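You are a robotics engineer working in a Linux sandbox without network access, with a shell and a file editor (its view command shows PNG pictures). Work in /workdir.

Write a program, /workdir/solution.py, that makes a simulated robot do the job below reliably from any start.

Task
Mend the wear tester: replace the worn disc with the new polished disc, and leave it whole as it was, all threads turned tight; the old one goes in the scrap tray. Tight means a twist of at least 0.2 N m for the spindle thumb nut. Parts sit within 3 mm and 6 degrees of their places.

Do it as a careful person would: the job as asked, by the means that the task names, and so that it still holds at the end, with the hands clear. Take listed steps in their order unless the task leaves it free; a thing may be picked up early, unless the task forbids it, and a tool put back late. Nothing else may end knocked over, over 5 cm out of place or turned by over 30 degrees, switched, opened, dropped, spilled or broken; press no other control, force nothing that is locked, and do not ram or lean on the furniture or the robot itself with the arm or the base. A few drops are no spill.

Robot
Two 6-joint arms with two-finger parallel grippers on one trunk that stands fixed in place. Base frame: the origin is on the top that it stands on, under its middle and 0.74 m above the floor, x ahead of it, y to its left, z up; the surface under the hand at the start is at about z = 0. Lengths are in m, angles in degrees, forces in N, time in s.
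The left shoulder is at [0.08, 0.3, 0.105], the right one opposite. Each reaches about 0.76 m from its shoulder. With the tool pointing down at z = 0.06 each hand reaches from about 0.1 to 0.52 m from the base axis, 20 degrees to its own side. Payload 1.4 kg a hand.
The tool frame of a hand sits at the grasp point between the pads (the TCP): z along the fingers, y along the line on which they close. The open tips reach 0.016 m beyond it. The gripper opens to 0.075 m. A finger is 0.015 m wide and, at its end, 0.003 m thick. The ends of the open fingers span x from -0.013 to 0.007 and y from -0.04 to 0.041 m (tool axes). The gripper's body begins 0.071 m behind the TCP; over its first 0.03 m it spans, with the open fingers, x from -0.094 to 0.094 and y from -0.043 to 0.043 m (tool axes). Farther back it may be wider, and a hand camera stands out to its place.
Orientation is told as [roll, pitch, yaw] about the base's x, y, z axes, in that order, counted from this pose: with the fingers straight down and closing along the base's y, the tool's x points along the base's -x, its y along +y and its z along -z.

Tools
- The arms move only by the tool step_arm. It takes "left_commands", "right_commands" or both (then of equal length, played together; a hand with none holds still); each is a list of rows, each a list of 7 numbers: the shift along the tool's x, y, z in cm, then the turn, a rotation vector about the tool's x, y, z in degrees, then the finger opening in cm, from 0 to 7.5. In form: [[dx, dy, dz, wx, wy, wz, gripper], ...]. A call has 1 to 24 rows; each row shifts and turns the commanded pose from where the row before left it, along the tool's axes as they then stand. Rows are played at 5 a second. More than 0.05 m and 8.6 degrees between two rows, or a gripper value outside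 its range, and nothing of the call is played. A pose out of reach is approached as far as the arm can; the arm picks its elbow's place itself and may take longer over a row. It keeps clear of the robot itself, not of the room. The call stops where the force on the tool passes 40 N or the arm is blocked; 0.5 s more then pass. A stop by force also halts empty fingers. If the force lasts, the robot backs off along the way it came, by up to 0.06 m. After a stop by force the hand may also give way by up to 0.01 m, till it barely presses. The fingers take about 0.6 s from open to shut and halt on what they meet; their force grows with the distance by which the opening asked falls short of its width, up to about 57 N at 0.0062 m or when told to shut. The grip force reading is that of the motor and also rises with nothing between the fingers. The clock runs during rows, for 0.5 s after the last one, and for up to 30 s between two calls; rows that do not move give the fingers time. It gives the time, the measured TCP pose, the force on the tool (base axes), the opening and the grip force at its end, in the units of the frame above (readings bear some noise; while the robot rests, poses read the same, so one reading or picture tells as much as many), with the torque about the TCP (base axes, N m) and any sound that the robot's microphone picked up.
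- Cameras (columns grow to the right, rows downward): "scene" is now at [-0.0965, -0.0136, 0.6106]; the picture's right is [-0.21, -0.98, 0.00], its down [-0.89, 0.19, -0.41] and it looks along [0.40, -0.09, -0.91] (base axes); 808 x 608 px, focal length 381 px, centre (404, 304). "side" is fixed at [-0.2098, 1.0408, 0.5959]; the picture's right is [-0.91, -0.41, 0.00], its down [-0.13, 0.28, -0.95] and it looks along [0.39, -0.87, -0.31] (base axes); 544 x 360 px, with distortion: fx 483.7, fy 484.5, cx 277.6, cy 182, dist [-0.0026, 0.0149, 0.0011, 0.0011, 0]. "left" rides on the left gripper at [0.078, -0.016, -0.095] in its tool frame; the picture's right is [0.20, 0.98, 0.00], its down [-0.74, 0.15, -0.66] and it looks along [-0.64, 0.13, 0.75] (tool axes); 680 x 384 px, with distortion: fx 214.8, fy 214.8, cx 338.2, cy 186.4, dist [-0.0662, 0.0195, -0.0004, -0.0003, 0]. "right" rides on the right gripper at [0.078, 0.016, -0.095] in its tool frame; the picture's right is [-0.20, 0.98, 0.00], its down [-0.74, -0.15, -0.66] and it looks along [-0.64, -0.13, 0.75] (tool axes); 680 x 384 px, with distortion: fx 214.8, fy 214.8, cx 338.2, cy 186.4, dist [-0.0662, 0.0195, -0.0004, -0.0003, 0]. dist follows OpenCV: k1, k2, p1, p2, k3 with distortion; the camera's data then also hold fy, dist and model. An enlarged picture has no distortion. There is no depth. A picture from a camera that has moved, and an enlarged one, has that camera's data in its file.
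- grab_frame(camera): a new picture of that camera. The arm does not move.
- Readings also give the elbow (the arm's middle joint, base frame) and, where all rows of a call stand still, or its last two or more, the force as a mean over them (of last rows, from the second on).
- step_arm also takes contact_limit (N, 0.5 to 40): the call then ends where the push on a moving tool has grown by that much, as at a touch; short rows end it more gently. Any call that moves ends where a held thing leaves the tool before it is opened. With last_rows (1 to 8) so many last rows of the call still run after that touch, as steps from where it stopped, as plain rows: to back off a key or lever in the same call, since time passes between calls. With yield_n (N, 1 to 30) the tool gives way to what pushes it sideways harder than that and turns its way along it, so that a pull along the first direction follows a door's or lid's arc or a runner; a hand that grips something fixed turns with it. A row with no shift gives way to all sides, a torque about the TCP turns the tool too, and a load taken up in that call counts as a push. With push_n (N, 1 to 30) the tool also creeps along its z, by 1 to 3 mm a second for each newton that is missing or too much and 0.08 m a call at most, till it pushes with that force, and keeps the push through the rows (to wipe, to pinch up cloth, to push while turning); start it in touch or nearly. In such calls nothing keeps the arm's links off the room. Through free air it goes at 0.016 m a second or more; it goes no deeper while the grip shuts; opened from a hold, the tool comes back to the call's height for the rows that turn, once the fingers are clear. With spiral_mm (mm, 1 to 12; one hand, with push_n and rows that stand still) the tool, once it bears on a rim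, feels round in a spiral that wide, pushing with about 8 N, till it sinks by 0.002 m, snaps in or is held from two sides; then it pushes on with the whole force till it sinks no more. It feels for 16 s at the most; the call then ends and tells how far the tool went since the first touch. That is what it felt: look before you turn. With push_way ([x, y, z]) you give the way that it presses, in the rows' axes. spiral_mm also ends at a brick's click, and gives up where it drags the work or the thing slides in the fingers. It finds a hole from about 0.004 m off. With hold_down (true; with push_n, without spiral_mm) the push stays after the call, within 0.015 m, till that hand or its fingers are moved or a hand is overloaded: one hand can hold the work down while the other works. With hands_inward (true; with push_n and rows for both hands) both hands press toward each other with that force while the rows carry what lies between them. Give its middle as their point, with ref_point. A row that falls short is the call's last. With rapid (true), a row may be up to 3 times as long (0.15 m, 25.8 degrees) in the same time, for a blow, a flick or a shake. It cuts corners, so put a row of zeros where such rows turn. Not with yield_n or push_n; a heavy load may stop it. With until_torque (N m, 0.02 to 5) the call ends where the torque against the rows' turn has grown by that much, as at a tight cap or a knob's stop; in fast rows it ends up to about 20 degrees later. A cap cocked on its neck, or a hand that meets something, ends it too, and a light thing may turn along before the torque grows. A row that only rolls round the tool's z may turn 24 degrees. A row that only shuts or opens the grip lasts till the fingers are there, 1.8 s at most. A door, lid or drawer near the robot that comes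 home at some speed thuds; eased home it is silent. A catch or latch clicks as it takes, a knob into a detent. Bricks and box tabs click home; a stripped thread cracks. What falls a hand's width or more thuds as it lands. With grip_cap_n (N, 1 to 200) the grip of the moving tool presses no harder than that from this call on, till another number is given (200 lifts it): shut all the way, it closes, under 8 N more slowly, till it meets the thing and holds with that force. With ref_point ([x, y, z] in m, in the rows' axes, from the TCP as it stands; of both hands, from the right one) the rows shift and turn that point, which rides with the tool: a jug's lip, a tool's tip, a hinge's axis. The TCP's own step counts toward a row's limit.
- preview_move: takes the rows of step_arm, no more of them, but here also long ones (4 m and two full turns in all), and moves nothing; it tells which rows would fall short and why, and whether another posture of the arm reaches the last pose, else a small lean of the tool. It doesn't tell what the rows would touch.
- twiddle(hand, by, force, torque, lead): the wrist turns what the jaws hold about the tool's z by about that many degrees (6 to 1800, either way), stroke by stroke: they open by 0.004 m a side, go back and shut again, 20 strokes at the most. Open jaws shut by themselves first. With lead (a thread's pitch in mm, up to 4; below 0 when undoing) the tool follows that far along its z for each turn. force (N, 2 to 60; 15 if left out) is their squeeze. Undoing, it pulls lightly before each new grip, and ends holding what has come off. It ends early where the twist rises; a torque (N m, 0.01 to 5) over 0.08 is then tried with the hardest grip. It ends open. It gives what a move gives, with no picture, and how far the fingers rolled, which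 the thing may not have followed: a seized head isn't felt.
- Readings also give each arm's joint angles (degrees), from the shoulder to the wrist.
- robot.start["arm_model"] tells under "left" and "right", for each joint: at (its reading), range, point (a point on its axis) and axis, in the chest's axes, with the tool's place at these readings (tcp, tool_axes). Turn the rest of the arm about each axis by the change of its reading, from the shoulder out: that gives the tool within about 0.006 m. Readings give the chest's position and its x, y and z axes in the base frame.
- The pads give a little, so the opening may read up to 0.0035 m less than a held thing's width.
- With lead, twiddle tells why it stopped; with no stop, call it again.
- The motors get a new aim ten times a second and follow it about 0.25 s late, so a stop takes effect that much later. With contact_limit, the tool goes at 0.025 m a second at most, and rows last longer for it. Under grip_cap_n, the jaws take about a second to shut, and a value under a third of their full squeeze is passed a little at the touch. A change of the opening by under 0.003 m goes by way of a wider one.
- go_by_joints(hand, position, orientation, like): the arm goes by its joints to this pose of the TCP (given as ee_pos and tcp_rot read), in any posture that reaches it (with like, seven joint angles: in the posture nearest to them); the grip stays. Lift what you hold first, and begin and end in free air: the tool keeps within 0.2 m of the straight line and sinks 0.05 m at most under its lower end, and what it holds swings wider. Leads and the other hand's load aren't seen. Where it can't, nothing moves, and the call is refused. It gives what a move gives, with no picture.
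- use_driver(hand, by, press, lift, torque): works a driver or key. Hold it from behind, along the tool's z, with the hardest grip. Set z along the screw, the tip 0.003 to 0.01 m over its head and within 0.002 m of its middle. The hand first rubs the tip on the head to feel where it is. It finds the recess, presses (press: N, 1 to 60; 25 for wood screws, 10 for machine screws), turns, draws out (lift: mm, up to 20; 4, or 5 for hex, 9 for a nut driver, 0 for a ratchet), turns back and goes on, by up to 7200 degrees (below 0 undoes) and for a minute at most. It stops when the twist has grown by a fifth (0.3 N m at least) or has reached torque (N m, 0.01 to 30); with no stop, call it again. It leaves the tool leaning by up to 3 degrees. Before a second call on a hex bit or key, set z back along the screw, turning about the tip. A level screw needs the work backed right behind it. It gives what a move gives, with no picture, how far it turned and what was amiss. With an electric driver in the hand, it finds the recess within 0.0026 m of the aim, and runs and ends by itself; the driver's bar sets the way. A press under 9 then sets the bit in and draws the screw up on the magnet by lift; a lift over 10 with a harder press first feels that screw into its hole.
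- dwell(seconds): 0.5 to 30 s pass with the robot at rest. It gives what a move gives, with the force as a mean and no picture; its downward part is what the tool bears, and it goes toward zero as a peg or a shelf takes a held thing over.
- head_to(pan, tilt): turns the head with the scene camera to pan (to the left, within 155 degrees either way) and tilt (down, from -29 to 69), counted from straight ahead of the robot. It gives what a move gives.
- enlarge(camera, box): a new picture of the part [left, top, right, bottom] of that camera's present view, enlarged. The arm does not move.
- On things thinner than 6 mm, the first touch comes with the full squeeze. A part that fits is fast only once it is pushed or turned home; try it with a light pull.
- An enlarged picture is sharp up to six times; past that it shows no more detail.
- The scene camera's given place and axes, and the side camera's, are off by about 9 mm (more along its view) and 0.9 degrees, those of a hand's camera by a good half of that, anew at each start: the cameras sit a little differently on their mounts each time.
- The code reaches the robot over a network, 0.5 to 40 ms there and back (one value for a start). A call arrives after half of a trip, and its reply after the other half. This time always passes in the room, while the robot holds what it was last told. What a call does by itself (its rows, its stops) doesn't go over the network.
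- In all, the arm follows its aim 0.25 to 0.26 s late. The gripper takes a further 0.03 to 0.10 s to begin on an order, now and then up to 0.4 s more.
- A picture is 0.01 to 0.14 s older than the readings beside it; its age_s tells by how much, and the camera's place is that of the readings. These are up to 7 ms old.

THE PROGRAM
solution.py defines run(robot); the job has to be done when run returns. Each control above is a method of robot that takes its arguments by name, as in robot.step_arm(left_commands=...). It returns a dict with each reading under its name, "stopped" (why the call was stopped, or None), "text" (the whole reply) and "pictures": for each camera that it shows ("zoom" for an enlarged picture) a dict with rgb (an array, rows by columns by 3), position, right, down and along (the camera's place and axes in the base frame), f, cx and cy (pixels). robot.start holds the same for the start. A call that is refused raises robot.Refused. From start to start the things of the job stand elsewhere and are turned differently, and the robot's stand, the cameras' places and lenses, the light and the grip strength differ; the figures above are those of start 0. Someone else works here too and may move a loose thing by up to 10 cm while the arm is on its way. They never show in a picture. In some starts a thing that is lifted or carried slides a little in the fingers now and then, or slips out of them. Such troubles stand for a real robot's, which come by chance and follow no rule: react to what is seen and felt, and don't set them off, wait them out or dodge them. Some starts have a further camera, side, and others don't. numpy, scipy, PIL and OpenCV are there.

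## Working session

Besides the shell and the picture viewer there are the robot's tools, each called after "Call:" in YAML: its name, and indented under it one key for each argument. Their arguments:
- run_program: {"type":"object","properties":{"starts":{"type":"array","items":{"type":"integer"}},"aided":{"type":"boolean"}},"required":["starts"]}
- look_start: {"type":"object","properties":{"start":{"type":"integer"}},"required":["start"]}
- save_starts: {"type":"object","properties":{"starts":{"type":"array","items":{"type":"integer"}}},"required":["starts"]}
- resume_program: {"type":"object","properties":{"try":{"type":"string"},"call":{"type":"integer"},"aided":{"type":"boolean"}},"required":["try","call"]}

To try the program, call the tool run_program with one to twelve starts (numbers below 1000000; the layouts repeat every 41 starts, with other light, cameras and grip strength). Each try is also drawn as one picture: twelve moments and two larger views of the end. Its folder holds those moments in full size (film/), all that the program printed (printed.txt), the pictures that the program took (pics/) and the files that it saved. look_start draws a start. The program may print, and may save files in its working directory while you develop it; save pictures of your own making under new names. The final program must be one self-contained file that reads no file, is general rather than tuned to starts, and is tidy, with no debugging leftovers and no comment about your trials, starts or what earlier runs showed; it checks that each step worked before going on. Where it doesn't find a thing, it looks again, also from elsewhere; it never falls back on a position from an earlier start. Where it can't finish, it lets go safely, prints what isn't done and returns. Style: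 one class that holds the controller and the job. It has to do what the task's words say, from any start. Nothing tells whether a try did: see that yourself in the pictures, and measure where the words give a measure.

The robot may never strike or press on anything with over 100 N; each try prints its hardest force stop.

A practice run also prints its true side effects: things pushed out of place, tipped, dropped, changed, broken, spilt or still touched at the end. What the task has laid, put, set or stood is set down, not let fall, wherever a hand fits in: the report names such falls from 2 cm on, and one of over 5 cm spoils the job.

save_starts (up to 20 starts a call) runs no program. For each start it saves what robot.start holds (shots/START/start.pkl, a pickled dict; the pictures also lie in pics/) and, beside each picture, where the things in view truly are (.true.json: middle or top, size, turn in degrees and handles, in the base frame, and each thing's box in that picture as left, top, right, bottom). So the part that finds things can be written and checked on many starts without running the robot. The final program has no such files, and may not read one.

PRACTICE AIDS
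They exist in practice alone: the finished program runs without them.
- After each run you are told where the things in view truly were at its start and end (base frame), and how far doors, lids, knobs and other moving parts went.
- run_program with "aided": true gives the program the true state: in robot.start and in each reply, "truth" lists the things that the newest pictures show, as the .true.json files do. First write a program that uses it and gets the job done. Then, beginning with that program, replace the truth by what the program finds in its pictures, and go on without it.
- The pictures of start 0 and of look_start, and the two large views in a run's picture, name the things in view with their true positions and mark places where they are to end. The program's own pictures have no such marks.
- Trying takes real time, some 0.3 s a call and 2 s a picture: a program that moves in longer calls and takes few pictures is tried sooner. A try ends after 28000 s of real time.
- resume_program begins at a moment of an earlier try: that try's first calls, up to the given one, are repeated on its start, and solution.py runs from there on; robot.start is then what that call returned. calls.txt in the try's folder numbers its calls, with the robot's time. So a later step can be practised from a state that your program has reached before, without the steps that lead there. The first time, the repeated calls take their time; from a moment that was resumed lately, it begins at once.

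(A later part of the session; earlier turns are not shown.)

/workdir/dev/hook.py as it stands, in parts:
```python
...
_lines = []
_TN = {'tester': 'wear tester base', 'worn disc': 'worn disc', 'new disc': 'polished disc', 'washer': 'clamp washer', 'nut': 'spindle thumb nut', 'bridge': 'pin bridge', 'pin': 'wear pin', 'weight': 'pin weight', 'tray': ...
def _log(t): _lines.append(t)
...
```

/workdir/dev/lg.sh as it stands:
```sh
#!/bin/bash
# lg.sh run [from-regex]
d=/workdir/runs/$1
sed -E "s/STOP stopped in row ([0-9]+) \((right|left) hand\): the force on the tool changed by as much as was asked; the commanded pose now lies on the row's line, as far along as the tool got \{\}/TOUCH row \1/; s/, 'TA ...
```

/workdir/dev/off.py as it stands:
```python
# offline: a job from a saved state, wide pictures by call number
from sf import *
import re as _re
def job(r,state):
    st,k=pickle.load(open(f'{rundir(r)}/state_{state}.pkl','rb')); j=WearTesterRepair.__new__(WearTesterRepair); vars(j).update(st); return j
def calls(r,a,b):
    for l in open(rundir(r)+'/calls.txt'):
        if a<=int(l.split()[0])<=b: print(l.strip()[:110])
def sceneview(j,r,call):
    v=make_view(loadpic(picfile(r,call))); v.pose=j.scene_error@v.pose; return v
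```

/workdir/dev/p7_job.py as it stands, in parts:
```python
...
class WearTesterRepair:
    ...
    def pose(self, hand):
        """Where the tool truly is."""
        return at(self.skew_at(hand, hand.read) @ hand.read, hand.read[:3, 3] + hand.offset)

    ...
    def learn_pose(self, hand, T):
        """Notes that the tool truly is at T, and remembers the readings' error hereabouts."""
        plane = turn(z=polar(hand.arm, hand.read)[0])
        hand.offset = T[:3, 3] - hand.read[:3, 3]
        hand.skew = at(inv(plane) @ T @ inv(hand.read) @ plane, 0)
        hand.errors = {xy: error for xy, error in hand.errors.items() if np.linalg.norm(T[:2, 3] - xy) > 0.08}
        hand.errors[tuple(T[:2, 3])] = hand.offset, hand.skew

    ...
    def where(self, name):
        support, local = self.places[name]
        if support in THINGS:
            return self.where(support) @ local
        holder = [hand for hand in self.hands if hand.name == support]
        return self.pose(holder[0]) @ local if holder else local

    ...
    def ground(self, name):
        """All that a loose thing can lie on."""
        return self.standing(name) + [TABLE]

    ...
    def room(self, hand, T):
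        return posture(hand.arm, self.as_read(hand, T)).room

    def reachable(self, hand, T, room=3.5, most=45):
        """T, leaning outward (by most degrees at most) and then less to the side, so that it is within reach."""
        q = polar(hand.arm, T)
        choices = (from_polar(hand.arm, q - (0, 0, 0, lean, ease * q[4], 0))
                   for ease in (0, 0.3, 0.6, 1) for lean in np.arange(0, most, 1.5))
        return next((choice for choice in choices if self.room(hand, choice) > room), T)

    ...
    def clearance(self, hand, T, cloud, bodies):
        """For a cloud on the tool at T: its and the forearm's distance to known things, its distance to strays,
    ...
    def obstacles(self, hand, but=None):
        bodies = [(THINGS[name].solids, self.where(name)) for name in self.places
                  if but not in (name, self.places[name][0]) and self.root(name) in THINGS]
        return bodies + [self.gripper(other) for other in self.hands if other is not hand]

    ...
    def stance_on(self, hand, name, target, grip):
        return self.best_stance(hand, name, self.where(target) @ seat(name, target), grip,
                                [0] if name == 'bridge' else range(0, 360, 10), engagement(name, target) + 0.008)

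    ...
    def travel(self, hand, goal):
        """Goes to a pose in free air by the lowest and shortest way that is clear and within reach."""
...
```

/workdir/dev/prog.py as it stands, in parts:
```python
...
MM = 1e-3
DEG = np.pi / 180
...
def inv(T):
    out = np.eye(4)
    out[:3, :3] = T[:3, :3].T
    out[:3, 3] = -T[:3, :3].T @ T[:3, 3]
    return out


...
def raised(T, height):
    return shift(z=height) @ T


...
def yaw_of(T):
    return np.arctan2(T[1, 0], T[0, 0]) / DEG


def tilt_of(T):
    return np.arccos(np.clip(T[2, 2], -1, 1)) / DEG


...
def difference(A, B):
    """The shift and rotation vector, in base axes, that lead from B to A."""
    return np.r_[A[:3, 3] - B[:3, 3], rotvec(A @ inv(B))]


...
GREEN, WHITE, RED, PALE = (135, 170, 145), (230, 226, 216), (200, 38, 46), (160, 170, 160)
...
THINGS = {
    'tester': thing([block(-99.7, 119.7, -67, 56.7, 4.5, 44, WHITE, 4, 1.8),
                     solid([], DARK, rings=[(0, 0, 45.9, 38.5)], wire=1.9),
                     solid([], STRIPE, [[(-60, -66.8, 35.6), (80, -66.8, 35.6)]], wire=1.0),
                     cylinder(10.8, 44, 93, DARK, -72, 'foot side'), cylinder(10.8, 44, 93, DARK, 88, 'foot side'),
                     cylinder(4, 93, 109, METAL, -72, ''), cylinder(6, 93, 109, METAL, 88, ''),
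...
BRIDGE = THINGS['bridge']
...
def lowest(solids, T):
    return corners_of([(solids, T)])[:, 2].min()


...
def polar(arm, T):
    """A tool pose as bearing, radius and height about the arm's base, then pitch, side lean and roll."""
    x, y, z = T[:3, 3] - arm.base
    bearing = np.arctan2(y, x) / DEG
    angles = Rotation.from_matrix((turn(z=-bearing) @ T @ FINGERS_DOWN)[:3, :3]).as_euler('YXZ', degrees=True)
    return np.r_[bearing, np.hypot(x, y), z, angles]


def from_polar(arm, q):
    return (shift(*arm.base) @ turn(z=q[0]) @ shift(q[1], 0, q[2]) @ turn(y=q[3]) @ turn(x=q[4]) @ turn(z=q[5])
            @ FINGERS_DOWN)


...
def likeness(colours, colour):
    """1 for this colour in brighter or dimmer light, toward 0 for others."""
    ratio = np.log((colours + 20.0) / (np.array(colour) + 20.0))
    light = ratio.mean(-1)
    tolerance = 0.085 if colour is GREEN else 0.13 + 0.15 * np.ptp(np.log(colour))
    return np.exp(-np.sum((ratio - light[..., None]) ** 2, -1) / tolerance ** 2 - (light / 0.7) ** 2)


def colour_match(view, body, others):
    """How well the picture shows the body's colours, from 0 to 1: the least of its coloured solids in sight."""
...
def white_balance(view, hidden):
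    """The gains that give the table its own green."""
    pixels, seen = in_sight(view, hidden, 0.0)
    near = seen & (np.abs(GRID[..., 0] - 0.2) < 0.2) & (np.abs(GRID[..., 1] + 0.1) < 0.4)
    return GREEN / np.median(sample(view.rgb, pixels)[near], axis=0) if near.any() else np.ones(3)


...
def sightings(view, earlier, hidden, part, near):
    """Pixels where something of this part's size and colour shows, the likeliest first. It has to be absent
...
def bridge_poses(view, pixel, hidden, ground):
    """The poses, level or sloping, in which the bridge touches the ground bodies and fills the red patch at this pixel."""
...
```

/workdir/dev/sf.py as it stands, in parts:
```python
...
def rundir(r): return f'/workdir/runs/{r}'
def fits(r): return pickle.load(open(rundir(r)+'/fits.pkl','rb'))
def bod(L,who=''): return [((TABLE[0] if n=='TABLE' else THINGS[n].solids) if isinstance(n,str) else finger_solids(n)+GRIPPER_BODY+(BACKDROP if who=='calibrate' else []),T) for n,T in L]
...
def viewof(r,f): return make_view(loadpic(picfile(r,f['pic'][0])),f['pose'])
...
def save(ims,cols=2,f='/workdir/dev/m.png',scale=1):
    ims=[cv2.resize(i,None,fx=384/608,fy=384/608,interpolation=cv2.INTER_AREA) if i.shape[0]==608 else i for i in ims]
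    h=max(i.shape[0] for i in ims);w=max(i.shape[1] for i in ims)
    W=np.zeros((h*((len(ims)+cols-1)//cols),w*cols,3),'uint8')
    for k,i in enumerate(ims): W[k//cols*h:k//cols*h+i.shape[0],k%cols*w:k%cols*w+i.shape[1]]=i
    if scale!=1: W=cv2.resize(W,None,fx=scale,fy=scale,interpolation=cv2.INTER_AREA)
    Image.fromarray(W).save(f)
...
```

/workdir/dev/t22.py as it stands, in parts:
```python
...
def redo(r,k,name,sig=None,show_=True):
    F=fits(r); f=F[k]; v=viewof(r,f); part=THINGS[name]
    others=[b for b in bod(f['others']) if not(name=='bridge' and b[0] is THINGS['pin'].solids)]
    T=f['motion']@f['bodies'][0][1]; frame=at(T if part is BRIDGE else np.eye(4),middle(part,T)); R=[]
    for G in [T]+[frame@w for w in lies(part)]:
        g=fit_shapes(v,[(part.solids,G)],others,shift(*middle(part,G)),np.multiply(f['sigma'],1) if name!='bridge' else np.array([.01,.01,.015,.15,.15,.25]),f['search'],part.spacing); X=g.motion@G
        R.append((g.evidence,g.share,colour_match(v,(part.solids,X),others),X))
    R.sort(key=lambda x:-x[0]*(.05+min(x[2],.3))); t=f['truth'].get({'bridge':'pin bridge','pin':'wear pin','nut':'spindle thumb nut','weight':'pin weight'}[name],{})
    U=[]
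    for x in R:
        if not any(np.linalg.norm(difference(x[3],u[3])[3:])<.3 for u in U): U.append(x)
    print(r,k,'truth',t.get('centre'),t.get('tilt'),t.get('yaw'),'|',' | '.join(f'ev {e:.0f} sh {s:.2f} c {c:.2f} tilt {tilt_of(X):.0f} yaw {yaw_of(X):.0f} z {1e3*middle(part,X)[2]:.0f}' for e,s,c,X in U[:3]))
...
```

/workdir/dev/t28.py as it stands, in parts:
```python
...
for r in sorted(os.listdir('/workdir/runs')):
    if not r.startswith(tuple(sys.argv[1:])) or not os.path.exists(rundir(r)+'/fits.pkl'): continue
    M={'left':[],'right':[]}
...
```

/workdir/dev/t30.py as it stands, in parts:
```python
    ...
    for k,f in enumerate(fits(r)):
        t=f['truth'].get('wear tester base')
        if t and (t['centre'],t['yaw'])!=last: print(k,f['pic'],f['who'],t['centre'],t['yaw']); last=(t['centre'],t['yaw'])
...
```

View /workdir/dev/m.png

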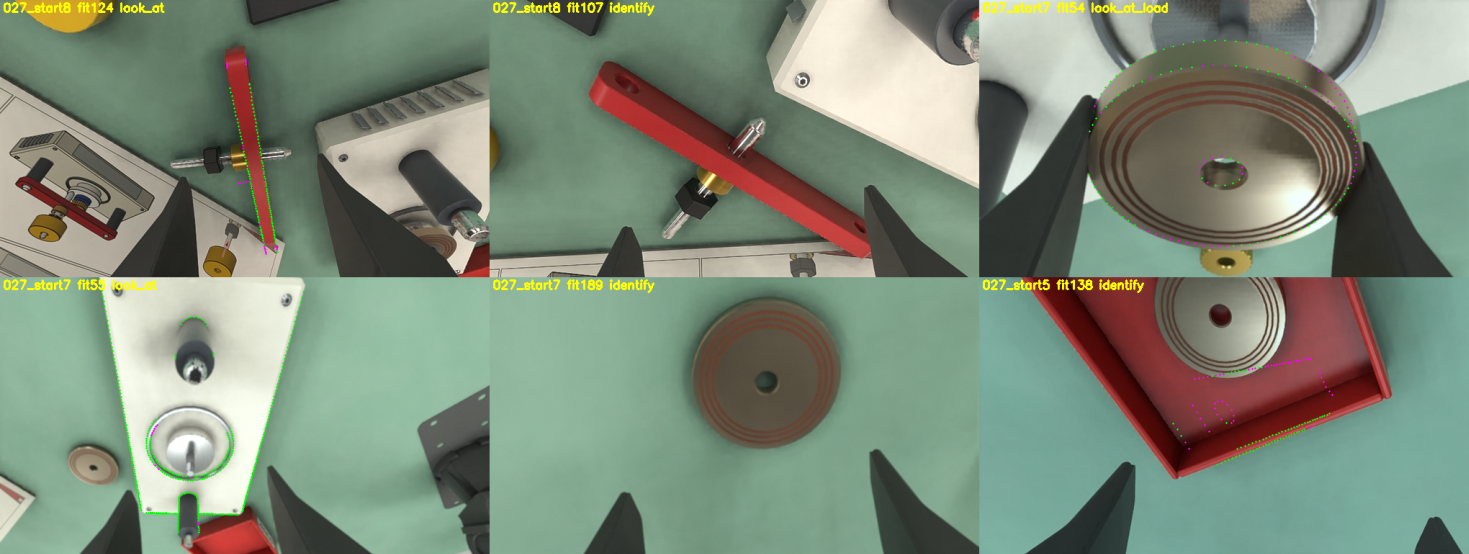

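View /workdir/runs/027_start7/film.png

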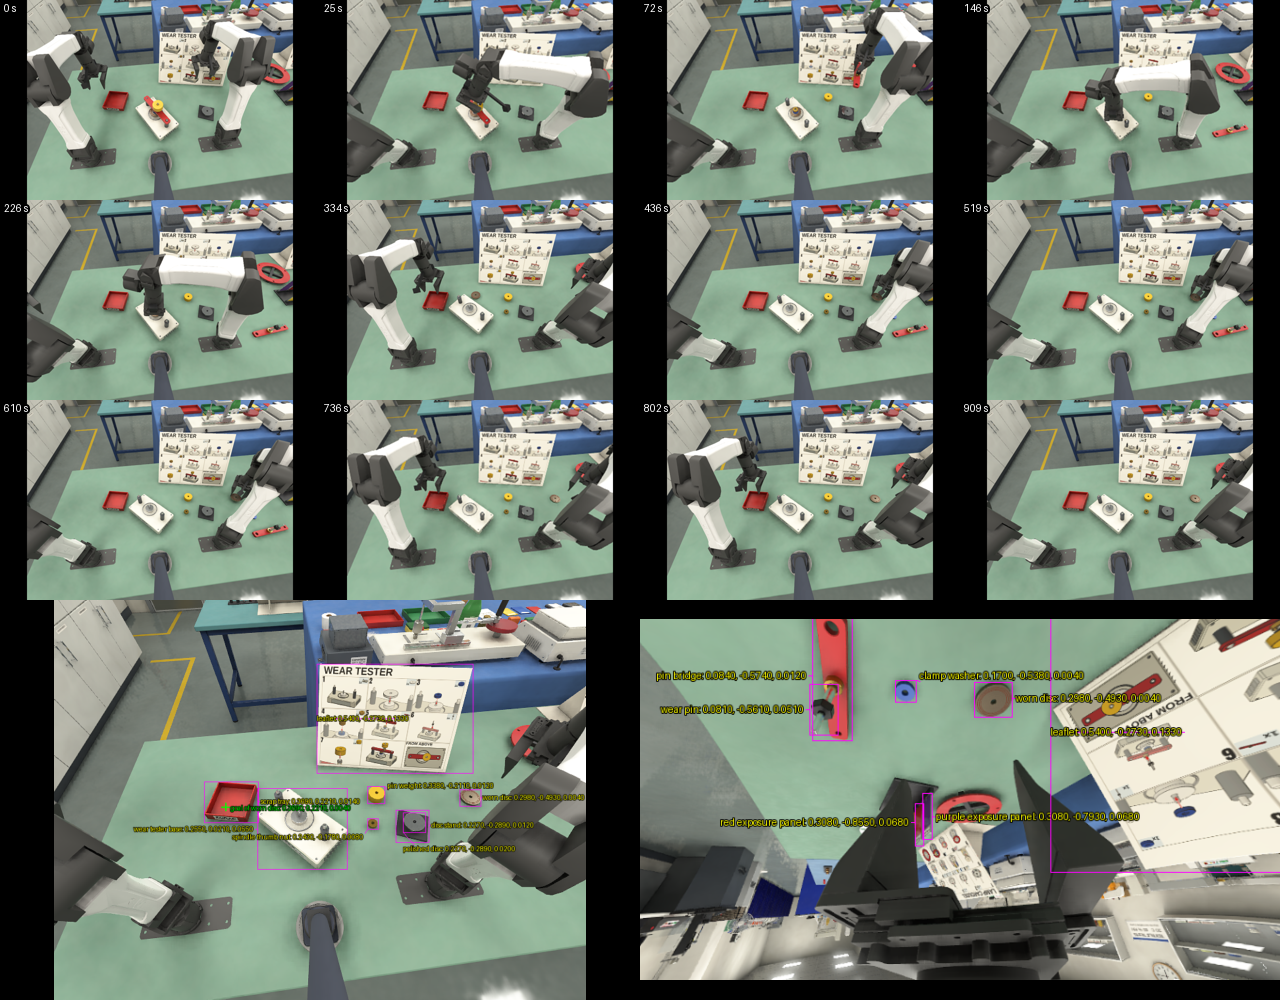

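```bash
cd /workdir/dev; cat > t32.py <<'E'
from off import *
r='027_start7'; j=job(r,166); F=fits(r); f=F[54]
for h in j.hands: h.read=f['reads'][h.name]
if not hasattr(j.left,'side'): j.left.side=1; j.right.side=-1
h=j.left; j.learn_pose(h,f['pivot']); h.gap=0.057; h.holds='worn disc'
j.places['worn disc']=('left',inv(f['pivot'])@f['motion']@f['bodies'][0][1])
print('start',polar(h.arm,j.pose(h)).round(3),'offset',h.offset, 'disc',j.where('worn disc')[:3,3])
print('tester',j.where('tester')[:3,3],yaw_of(j.where('tester')))
T=j.stance_on(h,'worn disc','tray',inv(j.places['worn disc'][1]))[1]
goal=j.reachable(h,raised(T,0.024+0.028))
print('goal',polar(h.arm,goal).round(3))
def mv(hand,path,pace):
    cloud,bodies=j.cloud(hand),j.obstacles(hand)
    for T in path: print(polar(h.arm,T).round(3),np.round(j.clearance(hand,T,cloud,bodies),3),round(j.room(h,T),1), 'disc low',round(lowest(THINGS['worn disc'].solids,T@j.places['worn disc'][1]),3))
j.move=mv
j.travel(h,goal)
print(f['truth']['worn disc']['centre'])
E
python3 t32.py
```

```text
start [-61.552   0.372   0.115  -7.287  -6.275 -36.667] offset [ 0.00108475 -0.03744465  0.00328213] disc [ 0.23575324 -0.03071153  0.09799331]
tester [ 0.23761229 -0.03067753  0.        ] -149.3808700415628
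goal [-17.998   0.329   0.073  -8.571  -4.567 -35.425]
[-61.552   0.372   0.135  -7.287  -6.275 -36.667] [ 0.033  0.076 -0.   ] 11.3 disc low 0.117
[-61.552   0.372   0.155  -7.287  -6.275 -36.667] [ 0.039  0.076 -0.   ] 6.5 disc low 0.137
[-61.552   0.372   0.175 -10.287  -6.275 -36.667] [ 0.049  0.079 -0.   ] 5.5 disc low 0.157
[-56.108   0.367   0.175  -8.948  -6.062 -36.511] [ 0.049  0.053 -0.   ] 3.9 disc low 0.158
[-50.664   0.361   0.175  -9.108  -5.848 -36.356] [ 0.049  0.047 -0.   ] 4.3 disc low 0.158
[-45.219   0.356   0.175  -9.269  -5.635 -36.201] [ 0.049  0.069 -0.   ] 4.7 disc low 0.158
[-39.775   0.35    0.175  -9.429  -5.421 -36.046] [ 0.05   0.096 -0.   ] 5.1 disc low 0.158
[-34.331   0.345   0.175  -8.09   -5.208 -35.891] [ 0.067  0.113 -0.   ] 3.5 disc low 0.158
[-28.886   0.339   0.175  -8.25   -4.994 -35.735] [ 0.095  0.141 -0.   ] 3.9 disc low 0.158
[-23.442   0.334   0.175  -8.411  -4.781 -35.58 ] [ 0.114  0.13  -0.   ] 4.2 disc low 0.158
[-17.998   0.329   0.175  -8.571  -4.567 -35.425] [ 0.131  0.12  -0.   ] 4.5 disc low 0.158
[-17.998   0.329   0.155  -8.571  -4.567 -35.425] [ 0.11  0.12 -0.  ] 9.4 disc low 0.138
[-17.998   0.329   0.134  -8.571  -4.567 -35.425] [ 0.09  0.12 -0.  ] 14.2 disc low 0.118
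[-17.998   0.329   0.114  -8.571  -4.567 -35.425] [ 0.07  0.12 -0.  ] 18.8 disc low 0.097
[-17.998   0.329   0.094  -8.571  -4.567 -35.425] [ 0.049  0.12  -0.   ] 23.4 disc low 0.077
[-17.998   0.329   0.073  -8.571  -4.567 -35.425] [ 0.037  0.12  -0.   ] 27.9 disc low 0.056
[0.235, -0.005, 0.104]
```

```bash
cd /workdir/dev; cat > t33.py <<'E'
from off import *
runs=sorted(os.path.basename(d) for d in glob.glob('/workdir/runs/02[0-7]_*') if os.path.exists(d+'/fits.pkl'))
big=[];allv=[]
for r in runs:
    try: F=fits(r)
    except Exception as e: continue
    last={}
    for k,f in enumerate(F):
        for n in ('wear tester base','scrap tray','disc stand','leaflet'):
            t=f.get('truth',{}).get(n)
            if t:
                if n in last and np.linalg.norm(np.subtract(t['centre'],last[n]['centre']))>0.008: print(r,k,f['pic'],n,last[n]['centre'],last[n]['yaw'],'->',t['centre'],t['yaw'])
                last[n]=t
    if r<'025': continue
    for l in open(rundir(r)+'/log.txt'):
        pass
    prev=None
    for k,f in enumerate(F):
        if f['who']=='look_at' and f['bodies'][0][0]=='tester' and f['share']>.54 and f['search']<0.029:
            T=f['bodies'][0][1]; d=difference(f['motion']@T,T); allv.append((np.linalg.norm(d[:2])*1e3,abs(d[5])/DEG,r,k,f['pic'][2]))
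a=np.array([v[:2] for v in allv]); print(len(a),np.percentile(a,[50,90,99,99.9],axis=0).round(1))
for v in sorted(allv,key=lambda v:-v[0])[:12]: print('%.0f %.1f'%v[:2],*v[2:])
for v in sorted(allv,key=lambda v:-v[1])[:8]: print('%.0f %.1f'%v[:2],*v[2:])
E
python3 t33.py
```

```text
022_start1 109 (50, 'zoom', 'left') leaflet [0.665, -0.106, 0.133] -45.0 -> [0.722, -0.099, 0.133] -53.0
022_start1 132 (56, 'zoom', 'right') leaflet [0.725, -0.097, 0.133] -54.0 -> [0.701, -0.087, 0.133] -62.0
024_start12 253 (174, 'zoom', 'right') leaflet [0.456, -0.402, 0.133] -89.0 -> [0.597, -0.351, 0.144] -90.0
024_start12 391 (196, 'zoom', 'right') leaflet [0.597, -0.351, 0.144] -90.0 -> [0.581, -0.37, 0.167] -78.0
024_start12 392 (201, 'zoom', 'right') leaflet [0.581, -0.37, 0.167] -78.0 -> [0.497, 0.045, 0.133] -92.0
024_start12 439 (208, 'zoom', 'left') leaflet [0.497, 0.045, 0.133] -92.0 -> [0.529, 0.001, 0.133] -99.0
024_start12 552 (219, 'zoom', 'left') leaflet [0.529, 0.0, 0.133] -99.0 -> [0.553, -0.037, 0.133] -106.0
024_start12 597 (226, 'zoom', 'right') leaflet [0.552, -0.037, 0.133] -105.0 -> [0.599, -0.04, 0.138] -102.0
024_start12 642 (231, 'zoom', 'left') leaflet [0.599, -0.04, 0.138] -102.0 -> [0.571, -0.039, 0.135] -104.0
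024_start12 687 (234, 'zoom', 'left') leaflet [0.572, -0.039, 0.135] -104.0 -> [0.557, -0.085, 0.133] -117.0
024_start15 98 (42, 'zoom', 'right') leaflet [0.461, -0.429, 0.133] -91.0 -> [0.526, -0.424, 0.133] -99.0
027_start12 190 (245, 'zoom', 'right') leaflet [0.456, -0.402, 0.133] -89.0 -> [0.297, -0.715, 0.133] -66.0
027_start12 191 (247, 'zoom', 'right') leaflet [0.297, -0.715, 0.133] -66.0 -> [0.337, -0.791, 0.133] -81.0
027_start12 192 (249, 'zoom', 'right') leaflet [0.337, -0.791, 0.133] -81.0 -> [0.348, -0.8, 0.133] -84.0
027_start7 55 (187, 'zoom', 'right') wear tester base [0.224, -0.007, 0.055] -149.0 -> [0.255, 0.021, 0.055] -137.0
1901 [[ 1.   0.1]
 [ 4.5  0.3]
 [11.1  0.8]
 [42.5 11.4]]
43 11.3 027_start7 170 right
43 11.4 027_start7 324 right
43 11.3 027_start7 339 right
43 11.3 027_start7 55 right
42 11.4 027_start7 354 right
42 11.5 027_start7 309 right
14 1.0 025_start105 880 right
13 2.4 025_start102 163 right
13 1.1 025_start102 105 right
12 0.1 027_start1 22 right
12 1.3 025_start102 119 right
12 0.2 027_start1 172 right
42 11.5 027_start7 309 right
43 11.4 027_start7 324 right
42 11.4 027_start7 354 right
43 11.3 027_start7 55 right
43 11.3 027_start7 339 right
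43 11.3 027_start7 170 right
5 5.4 025_start111 32 right
13 2.4 025_start102 163 right
```

```bash
cd /workdir/dev; cat > t34.py <<'E'
from off import *
r,call=sys.argv[1],int(sys.argv[2]); F=fits(r); out=[]
for k,f in enumerate(F):
    if f['pic'][0]==call and f['who']=='identify':
        v=viewof(r,f) if not out else v
        name=f['bodies'][0][0]; part=THINGS[name]; T=f['motion']@f['bodies'][0][1]; others=bod(f['others'])
        ms=[colour_match(v,([s],T),others+[([o for o in part.solids if o is not s],T)]) for s in part.solids if not np.isnan(s.colour[0])]
        out.append((f['share'],f['count'],k,round(tilt_of(T)),round(yaw_of(T)),T[:3,2].round(1),np.round(ms,2),round(colour_match(v,(part.solids,T),others),2)))
for o in sorted(out,key=lambda o:-o[0])[:int(sys.argv[3]) if len(sys.argv)>3 else 12]: print('%.2f'%o[0],*o[1:])
E
python3 t34.py 027_start8 51; echo; python3 t34.py 027_start8 49; echo; python3 t34.py 027_start5 362 5;  python3 t34.py 027_start5 359 5; grep -h -B3 "washer is not where" /workdir/runs/027_start{3,23}/log.txt | cut -c1-200; grep -h -B4 "is not where" /workdir/runs/027_start18/log.txt | cut -c1-200
```

```text
0.85 221 107 90 -124 [ 0.8 -0.6 -0. ] [0.34 0.61] 0.34
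0.85 221 108 90 -124 [ 0.8 -0.6 -0. ] [0.34 0.61] 0.34
0.85 216 116 90 56 [ 0.8 -0.6 -0. ] [0.34 0.03] 0.03
0.82 207 120 90 56 [-0.8  0.6  0. ] [0.37 0.03] 0.03
0.78 197 112 90 -124 [-0.8  0.6  0. ] [0.37 0.02] 0.02
0.73 133 119 138 56 [-0.6  0.4 -0.7] [0.4  0.02] 0.02
0.69 123 123 42 56 [ 0.6 -0.4  0.7] [0.37 0.02] 0.02
0.67 123 113 137 -124 [-0.6  0.4 -0.7] [0.39 0.03] 0.03
0.66 119 109 43 -124 [ 0.6 -0.4  0.7] [0.35 0.23] 0.23
0.54 135 114 165 -124 [-0.2  0.1 -1. ] [0.3  0.08] 0.08
0.51 71 121 46 59 [-0.7  0.3  0.7] [0.35 0.04] 0.04
0.50 127 110 14 -124 [ 0.2 -0.1  1. ] [0.28 0.08] 0.08

0.90 172 41 89 -121 [ 0.9 -0.5  0. ] [0.27 0.51] 0.27
0.89 169 57 90 -121 [ 0.9 -0.5  0. ] [0.27 0.5 ] 0.27
0.89 232 105 89 -121 [ 0.9 -0.5  0. ] [0.27 0.49] 0.27
0.85 163 89 90 -124 [ 0.8 -0.6 -0. ] [0.27 0.5 ] 0.27
0.85 214 45 90 59 [ 0.9 -0.5  0. ] [0.27 0.04] 0.04
0.82 167 37 90 -122 [-0.8  0.5 -0. ] [0.29 0.02] 0.02
0.81 211 93 89 59 [ 0.9 -0.5  0. ] [0.27 0.04] 0.04
0.80 168 77 90 53 [ 0.8 -0.6  0. ] [0.27 0.04] 0.04
0.80 211 101 91 -122 [-0.9  0.5 -0. ] [0.29 0.02] 0.02
0.80 153 29 90 57 [ 0.8 -0.5  0. ] [0.27 0.04] 0.04
0.79 167 73 86 -105 [ 1.  -0.3  0.1] [0.28 0.49] 0.28
0.78 205 97 91 59 [-0.9  0.5 -0. ] [0.29 0.02] 0.02

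0.58 68 138 82 64 [-0.8  0.6  0.1] [0.27 0.03] 0.03
0.40 65 140 58 61 [0.6 0.6 0.5] [0.33 0.01] 0.01
0.31 49 146 72 -106 [-0.7  0.6  0.3] [0.26 0.03] 0.03
0.30 52 142 108 -106 [ 0.7 -0.6 -0.3] [0.24 0.1 ] 0.1
0.30 48 147 101 -113 [-1.   0.1 -0.2] [0.26 0.04] 0.04
0.61 142 110 105 80 [ 0.9 -0.3 -0.3] [0.41 0.1 ] 0.1
0.60 139 126 108 161 [ 0.1  0.9 -0.3] [0.4 0.1] 0.1
0.58 139 130 75 165 [-0.1 -1.   0.3] [0.41 0.02] 0.02
0.58 137 106 106 -99 [ 0.9 -0.3 -0.3] [0.4 0.1] 0.1
0.57 138 114 74 81 [-0.9  0.3  0.3] [0.4  0.02] 0.02
  plan merit 10.4 right [-20 343  17  -5   0   0] w 28 down 0->0 cpu 0.2
  #223 travel right [-20 343  48  -5   0   0] cpu 0.2
  #224 fit68 look_at ['washer', 'TABLE'] d[0.0 0.0 0.0|0.0 0.0 0.0] share 0.00 n 0 merit 0.00 ev -8
!! #224 the washer is not where it was
--
  plan merit 10.3 right [-105  262   18  -10    0    0] w 28 down 0->0 cpu 0.2
  #216 travel right [-105  262   48  -10    0    0] cpu 2.0
  #217 fit64 look_at ['washer', 'TABLE'] d[0.0 0.0 0.0|0.0 0.0 0.0] share 0.00 n 0 merit 0.00 ev -7
!! #217 the washer is not where it was
  #444 touch high 0.5 off[-12.6 3.3 0.9|1.7 3.3 0.6]
  #445 fingers 42 gap 41.1 force 0.1 F[-5.5, -2.4, 2.7]
  #447 fit330 look_at ['new disc', 'TABLE'] d[1.7 -0.6 -0.1|-0.8 -0.1 -0.3] share 0.89 n 547 merit 0.62 ev 266
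  #448 fit331 identify ['pin'] d[0.0 0.1 0.0|-0.4 -0.2 -15.9] share 0.31 n 28 merit 0.11 ev -6 tilt 0 z 66
!! #448 the pin is not where it was
!! #448 the pin is not where it was
--
  #513 fit470 look_at ['weight', 'TABLE'] d[0.0 0.0 0.0|0.0 0.0 0.0] share 0.00 n 0 merit 0.00 ev -43
  #513 fit471 look_at ['weight', 'TABLE'] d[-26.7 -38.9 -5.9|-0.2 0.1 0.0] share 0.01 n 1 merit 0.01 ev -15
  #514 descend z 20.4 calls 1 miss[-0.2 -0.0 0.3|-0.1 -0.3 -0.1] trim[2.7 0.9 -2.7|0.1 0.3 0.4] F[0.7, -0.1, 2.7]
  #515 fingers 0 gap 0.0 force 41.9 F[-0.4, -0.2, 0.2]
!! #515 the weight is not where it was
```

```bash
cd /workdir/dev; cat > t35.py <<'E'
from off import *
for r,n,ks in (('027_start3','clamp washer',range(30,110)),('027_start23','clamp washer',range(30,110)),('027_start18','pin weight',range(10,500))):
    F=fits(r); last=None
    for k in ks:
        t=F[k]['truth'].get(n) if k<len(F) else None
        if t and (last is None or np.linalg.norm(np.subtract(t['centre'],last))>0.004): print(r,k,F[k]['pic'],F[k]['who'],t['centre']); last=t['centre']
E
python3 t35.py; for r in 3 12; do W=170 ./lg.sh 027_start$r "bridge -> tester" | grep -v "descend\|fingers" | tail -n +8 | head -24; done; cat > t36.py <<'E'
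from off import *
calls('027_start5',352,362); calls('027_start3',370,378);  calls('027_start12',372,380)
E
python3 t36.py
```

```text
027_start3 30 (64, 'zoom', 'right') look_at [0.347, -0.105, 0.07]
027_start3 47 (155, 'zoom', 'right') look_at_load [0.347, -0.105, 0.11]
027_start3 48 (165, 'zoom', 'right') look_at [0.381, -0.424, 0.004]
027_start3 68 (224, 'zoom', 'right') look_at [0.313, -0.462, 0.004]
027_start3 69 (228, 'zoom', 'right') look_at [0.301, -0.468, 0.004]
027_start23 30 (75, 'zoom', 'right') look_at [0.36, -0.074, 0.07]
027_start23 44 (154, 'zoom', 'right') look_at_load [0.361, -0.074, 0.113]
027_start23 45 (163, 'zoom', 'right') look_at [0.0, -0.576, 0.004]
027_start23 64 (217, 'zoom', 'right') look_at [0.011, -0.506, 0.004]
027_start23 65 (222, 'zoom', 'right') look_at [0.014, -0.484, 0.004]
027_start23 93 (236, 'zoom', 'right') look_at_load [0.015, -0.484, 0.026]
027_start23 94 (240, 'zoom', 'right') look_at [0.355, -0.073, 0.115]
027_start23 96 (243, 'zoom', 'right') look_at [0.361, -0.074, 0.101]
027_start23 97 (251, 'zoom', 'right') look_at [0.36, -0.074, 0.07]
027_start18 10 (4, 'scene', 'scene') fit_at [0.304, -0.132, 0.148]
027_start18 18 (22, 'zoom', 'right') look_at_load [0.301, -0.135, 0.197]
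027_start18 19 (31, 'zoom', 'right') look_at [0.295, -0.355, 0.012]
027_start18 470 (513, 'zoom', 'right') look_at [0.234, -0.299, 0.012]
== bridge -> tester #369 t=563.9
  #370 travel right [ 34 314 235 -18   0   0] cpu 0.0
  #371 fit190 look_at ['new disc'] d[7.5 -0.8 -1.3|-0.2 -0.7 -0.8] share 0.85 n 413 ev 173
  #372 fit191 identify ['bridge'] d[0.4 0.3 0.6|0.2 0.6 -0.0] share 0.09 n 23 ev -41 tilt 1 z 93
  #372 fit192 identify ['bridge'] d[0.5 0.2 0.6|-1.4 -0.5 0.1] share 0.08 n 20 ev -43 tilt 1 z 108
  identify 2 guesses cpu 0.2
  #374 travel right [-45 200 210 -20   0   0] cpu 0.0
  #377 travel right [ 45 200 210 -20   0   0] cpu 0.0
  #380 fit205 identify ['bridge'] d[-0.4 1.1 0.7|-11.2 -7.1 -3.7] share 0.58 n 88 ev 36 tilt 151 z 9
  #380 fit193 identify ['bridge'] d[-1.0 4.0 -0.3|-9.1 -5.7 1.3] share 0.55 n 92 ev 35 tilt 29 z 7
  #380 fit194 identify ['bridge'] d[-1.5 2.9 0.2|17.0 2.6 -21.3] share 0.56 n 84 ev 34 tilt 36 z 6
  identify 16 guesses cpu 2.8
  #381 travel right [  0 200 210 -20   0   0] cpu 0.0
  #384 travel right [ 80 200 210 -20   0   0] cpu 0.0
  #388 travel right [-80 200 210 -20   0   0] cpu 0.1
  #391 travel right [ 20 200 210 -20   0   0] cpu 0.0
  #394 fit217 identify ['bridge'] d[0.2 7.0 -0.6|-6.3 -4.6 2.3] share 0.61 n 99 ev 32 tilt 29 z 5
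  #394 fit212 identify ['bridge'] d[-1.8 -10.2 19.2|-1.1 -4.7 3.1] share 0.45 n 109 ev 31 tilt 133 z 25
  #394 fit222 identify ['bridge'] d[-6.9 -10.2 21.0|-1.1 -4.7 2.2] share 0.45 n 108 ev 29 tilt 133 z 27
  identify 16 guesses cpu 2.7
  #394 examine bridge table mid [ 0.586 -0.156  0.049] tilt 29 yaw 25 | truth [0.195, -0.208, 0.016] tilt 21 yaw -85.0
  #395 travel right [ 15 505 169 -22   0 -50] cpu 0.0
  #396 fit225 look_at ['new disc'] d[-2.8 -2.9 -1.1|-1.0 0.2 -0.4] share 1.00 n 8 ev 5
  #397 fit240 identify ['bridge'] d[3.5 14.6 20.1|2.5 -0.5 0.0] share 0.14 n 16 ev -15 tilt 124 z 18
  #374 travel right [ 50 337 235 -15   0 -50] cpu 1.7
  #375 fit220 look_at ['new disc'] d[-5.8 2.7 6.7|0.2 0.2 1.2] share 0.91 n 469 ev 174
  #376 fit221 identify ['bridge'] d[-0.5 -0.3 -0.3|0.5 -0.0 -0.1] share 0.13 n 33 ev -37 tilt 1 z 92
  #376 fit222 identify ['bridge'] d[0.1 -0.4 0.2|-2.0 0.8 0.1] share 0.07 n 17 ev -45 tilt 2 z 106
  identify 2 guesses cpu 0.1
  #378 fit230 identify ['bridge'] d[2.1 -2.2 17.2|-4.0 1.6 2.0] share 0.62 n 109 ev 29 tilt 55 z 16
  #378 fit232 identify ['bridge'] d[3.4 -4.1 5.2|-1.5 2.1 2.1] share 0.62 n 105 ev 27 tilt 56 z 1
  #378 fit227 identify ['bridge'] d[5.8 -6.8 -0.7|1.3 -4.7 -2.7] share 0.59 n 119 ev 26 tilt 146 z -3
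  identify 16 guesses cpu 3.1
  #378 examine bridge table mid [ 0.082 -0.458  0.072] tilt 55 yaw -72 | truth [0.099, -0.541, 0.012] tilt 0 yaw 105.0
  #380 travel right [-82 170 192 -15   0 -50] cpu 1.0
  #381 fit239 look_at ['new disc'] d[0.0 0.0 0.0|0.0 0.0 0.0] share 0.00 n 0 ev 0
  #382 fit255 identify ['bridge'] d[18.0 -11.0 4.5|-3.3 -7.8 0.3] share 0.17 n 30 ev -24 tilt 53 z 27
  #382 fit247 identify ['bridge'] d[20.8 -10.8 10.7|-0.9 -7.8 -1.4] share 0.17 n 30 ev -26 tilt 125 z 30
  #382 fit251 identify ['bridge'] d[19.3 -19.2 -3.4|-1.9 -6.0 -0.1] share 0.14 n 25 ev -27 tilt 127 z 17
  identify 17 guesses cpu 3.5
  #382 examined None
  #383 travel right [-45 200 210 -20   0   0] cpu 0.0
  #386 fit257 identify ['bridge'] d[-1.5 -18.3 -27.3|-8.8 -5.4 3.7] share 0.57 n 103 ev 28 tilt 5 z -10
  #386 fit261 identify ['bridge'] d[-0.8 -14.0 -21.6|-6.7 -9.2 2.6] share 0.58 n 102 ev 27 tilt 171 z -13
  #386 fit265 identify ['bridge'] d[2.9 -8.8 -5.6|-6.7 -16.1 2.1] share 0.53 n 134 ev 24 tilt 15 z 10
  identify 16 guesses cpu 3.0
  #387 travel right [ 45 200 210 -20   0   0] cpu 0.0
  #390 travel right [  0 200 210 -20   0   0] cpu 0.0
352 583.1 s step_arm
353 585.0 s step_arm
354 585.0 s enlarge
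355 585.4 s enlarge
356 585.6 s grab_frame
357 590.8 s step_arm
358 590.8 s grab_frame
359 591.2 s enlarge
360 600.3 s step_arm
361 600.3 s enlarge
362 601.5 s enlarge
370 568.4 s step_arm
371 568.4 s enlarge
372 568.6 s enlarge
373 568.8 s grab_frame
374 573.1 s step_arm
375 573.1 s grab_frame
376 573.4 s grab_frame
377 577.5 s step_arm
378 577.5 s grab_frame
372 603.1 s step_arm
373 610.7 s step_arm
374 613.4 s step_arm
375 613.4 s enlarge
376 613.8 s enlarge
377 614.0 s grab_frame
378 614.1 s enlarge
379 624.5 s step_arm
380 625.9 s step_arm
```

```bash
cd /workdir/dev; rm -f m.png; cat > t37.py <<'E'
from off import *
ims=[]
for r,st,call in (('027_start5',351,356),('027_start5',351,358),('027_start3',369,373),('027_start3',369,375),('027_start12',372,377),('027_start12',372,384)):
    j=job(r,st); v=sceneview(j,r,call); F=fits(r); f=max((f for f in F if f['pic'][0]<=call),key=lambda f:f['pic'][0])
    for h in j.hands: h.read=f['reads'][h.name]
    if call in (358,375,384): j.right.read=from_polar(j.right.arm,[-45,.2,.21,-20,0,0])
    hidden=j.hidden(v,[(THINGS['tray'].solids,j.where('tray'))],2*MM)
    red=(likeness(v.rgb*white_balance(v,hidden),RED)>0.3)
    im=v.rgb.copy(); im[hidden>0]*=0.5; im[red]=(0,0,255); im[red&(hidden==0)]=(255,255,0); im=im.astype('uint8')
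    s=sightings(v,j.first_pictures,hidden,BRIDGE,j.places['bridge'][1][:3,3])
    for k,p in enumerate(s[:6]): cv2.putText(im,str(k),tuple(map(int,p)),0,.8,(255,0,255),2); print(r,call,k,p,len(list(bridge_poses(v,p,hidden,j.ground('bridge'))))//16)
    ims.append(im[120:560,100:808])
save(ims,2,scale=.9)
E
python3 t37.py
```

```text
027_start5 356 0 [714. 408.] 0
027_start5 356 1 [770. 408.] 0
027_start5 356 2 [579. 270.] 0
027_start5 356 3 [425. 286.] 0
027_start5 356 4 [569. 178.] 0
027_start5 356 5 [765. 134.] 0
027_start5 358 0 [784. 412.] 0
027_start5 358 1 [579. 270.] 0
027_start5 358 2 [519. 177.] 0
027_start5 358 3 [425. 287.] 0
027_start5 358 4 [632. 161.] 0
027_start5 358 5 [697. 156.] 0
027_start3 373 0 [539. 363.] 0
027_start3 373 1 [439. 277.] 0
027_start3 375 0 [499. 369.] 0
027_start3 375 1 [549. 108.] 1
027_start12 377 0 [570. 290.] 1
027_start12 377 1 [624. 334.] 0
027_start12 377 2 [676. 162.] 0
027_start12 377 3 [600. 193.] 0
027_start12 377 4 [471. 256.] 0
027_start12 377 5 [718. 139.] 0
027_start12 384 0 [654. 247.] 0
027_start12 384 1 [624. 335.] 0
027_start12 384 2 [480. 257.] 0
027_start12 384 3 [719. 139.] 0
027_start12 384 4 [413. 203.] 0
027_start12 384 5 [533. 132.] 0
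```

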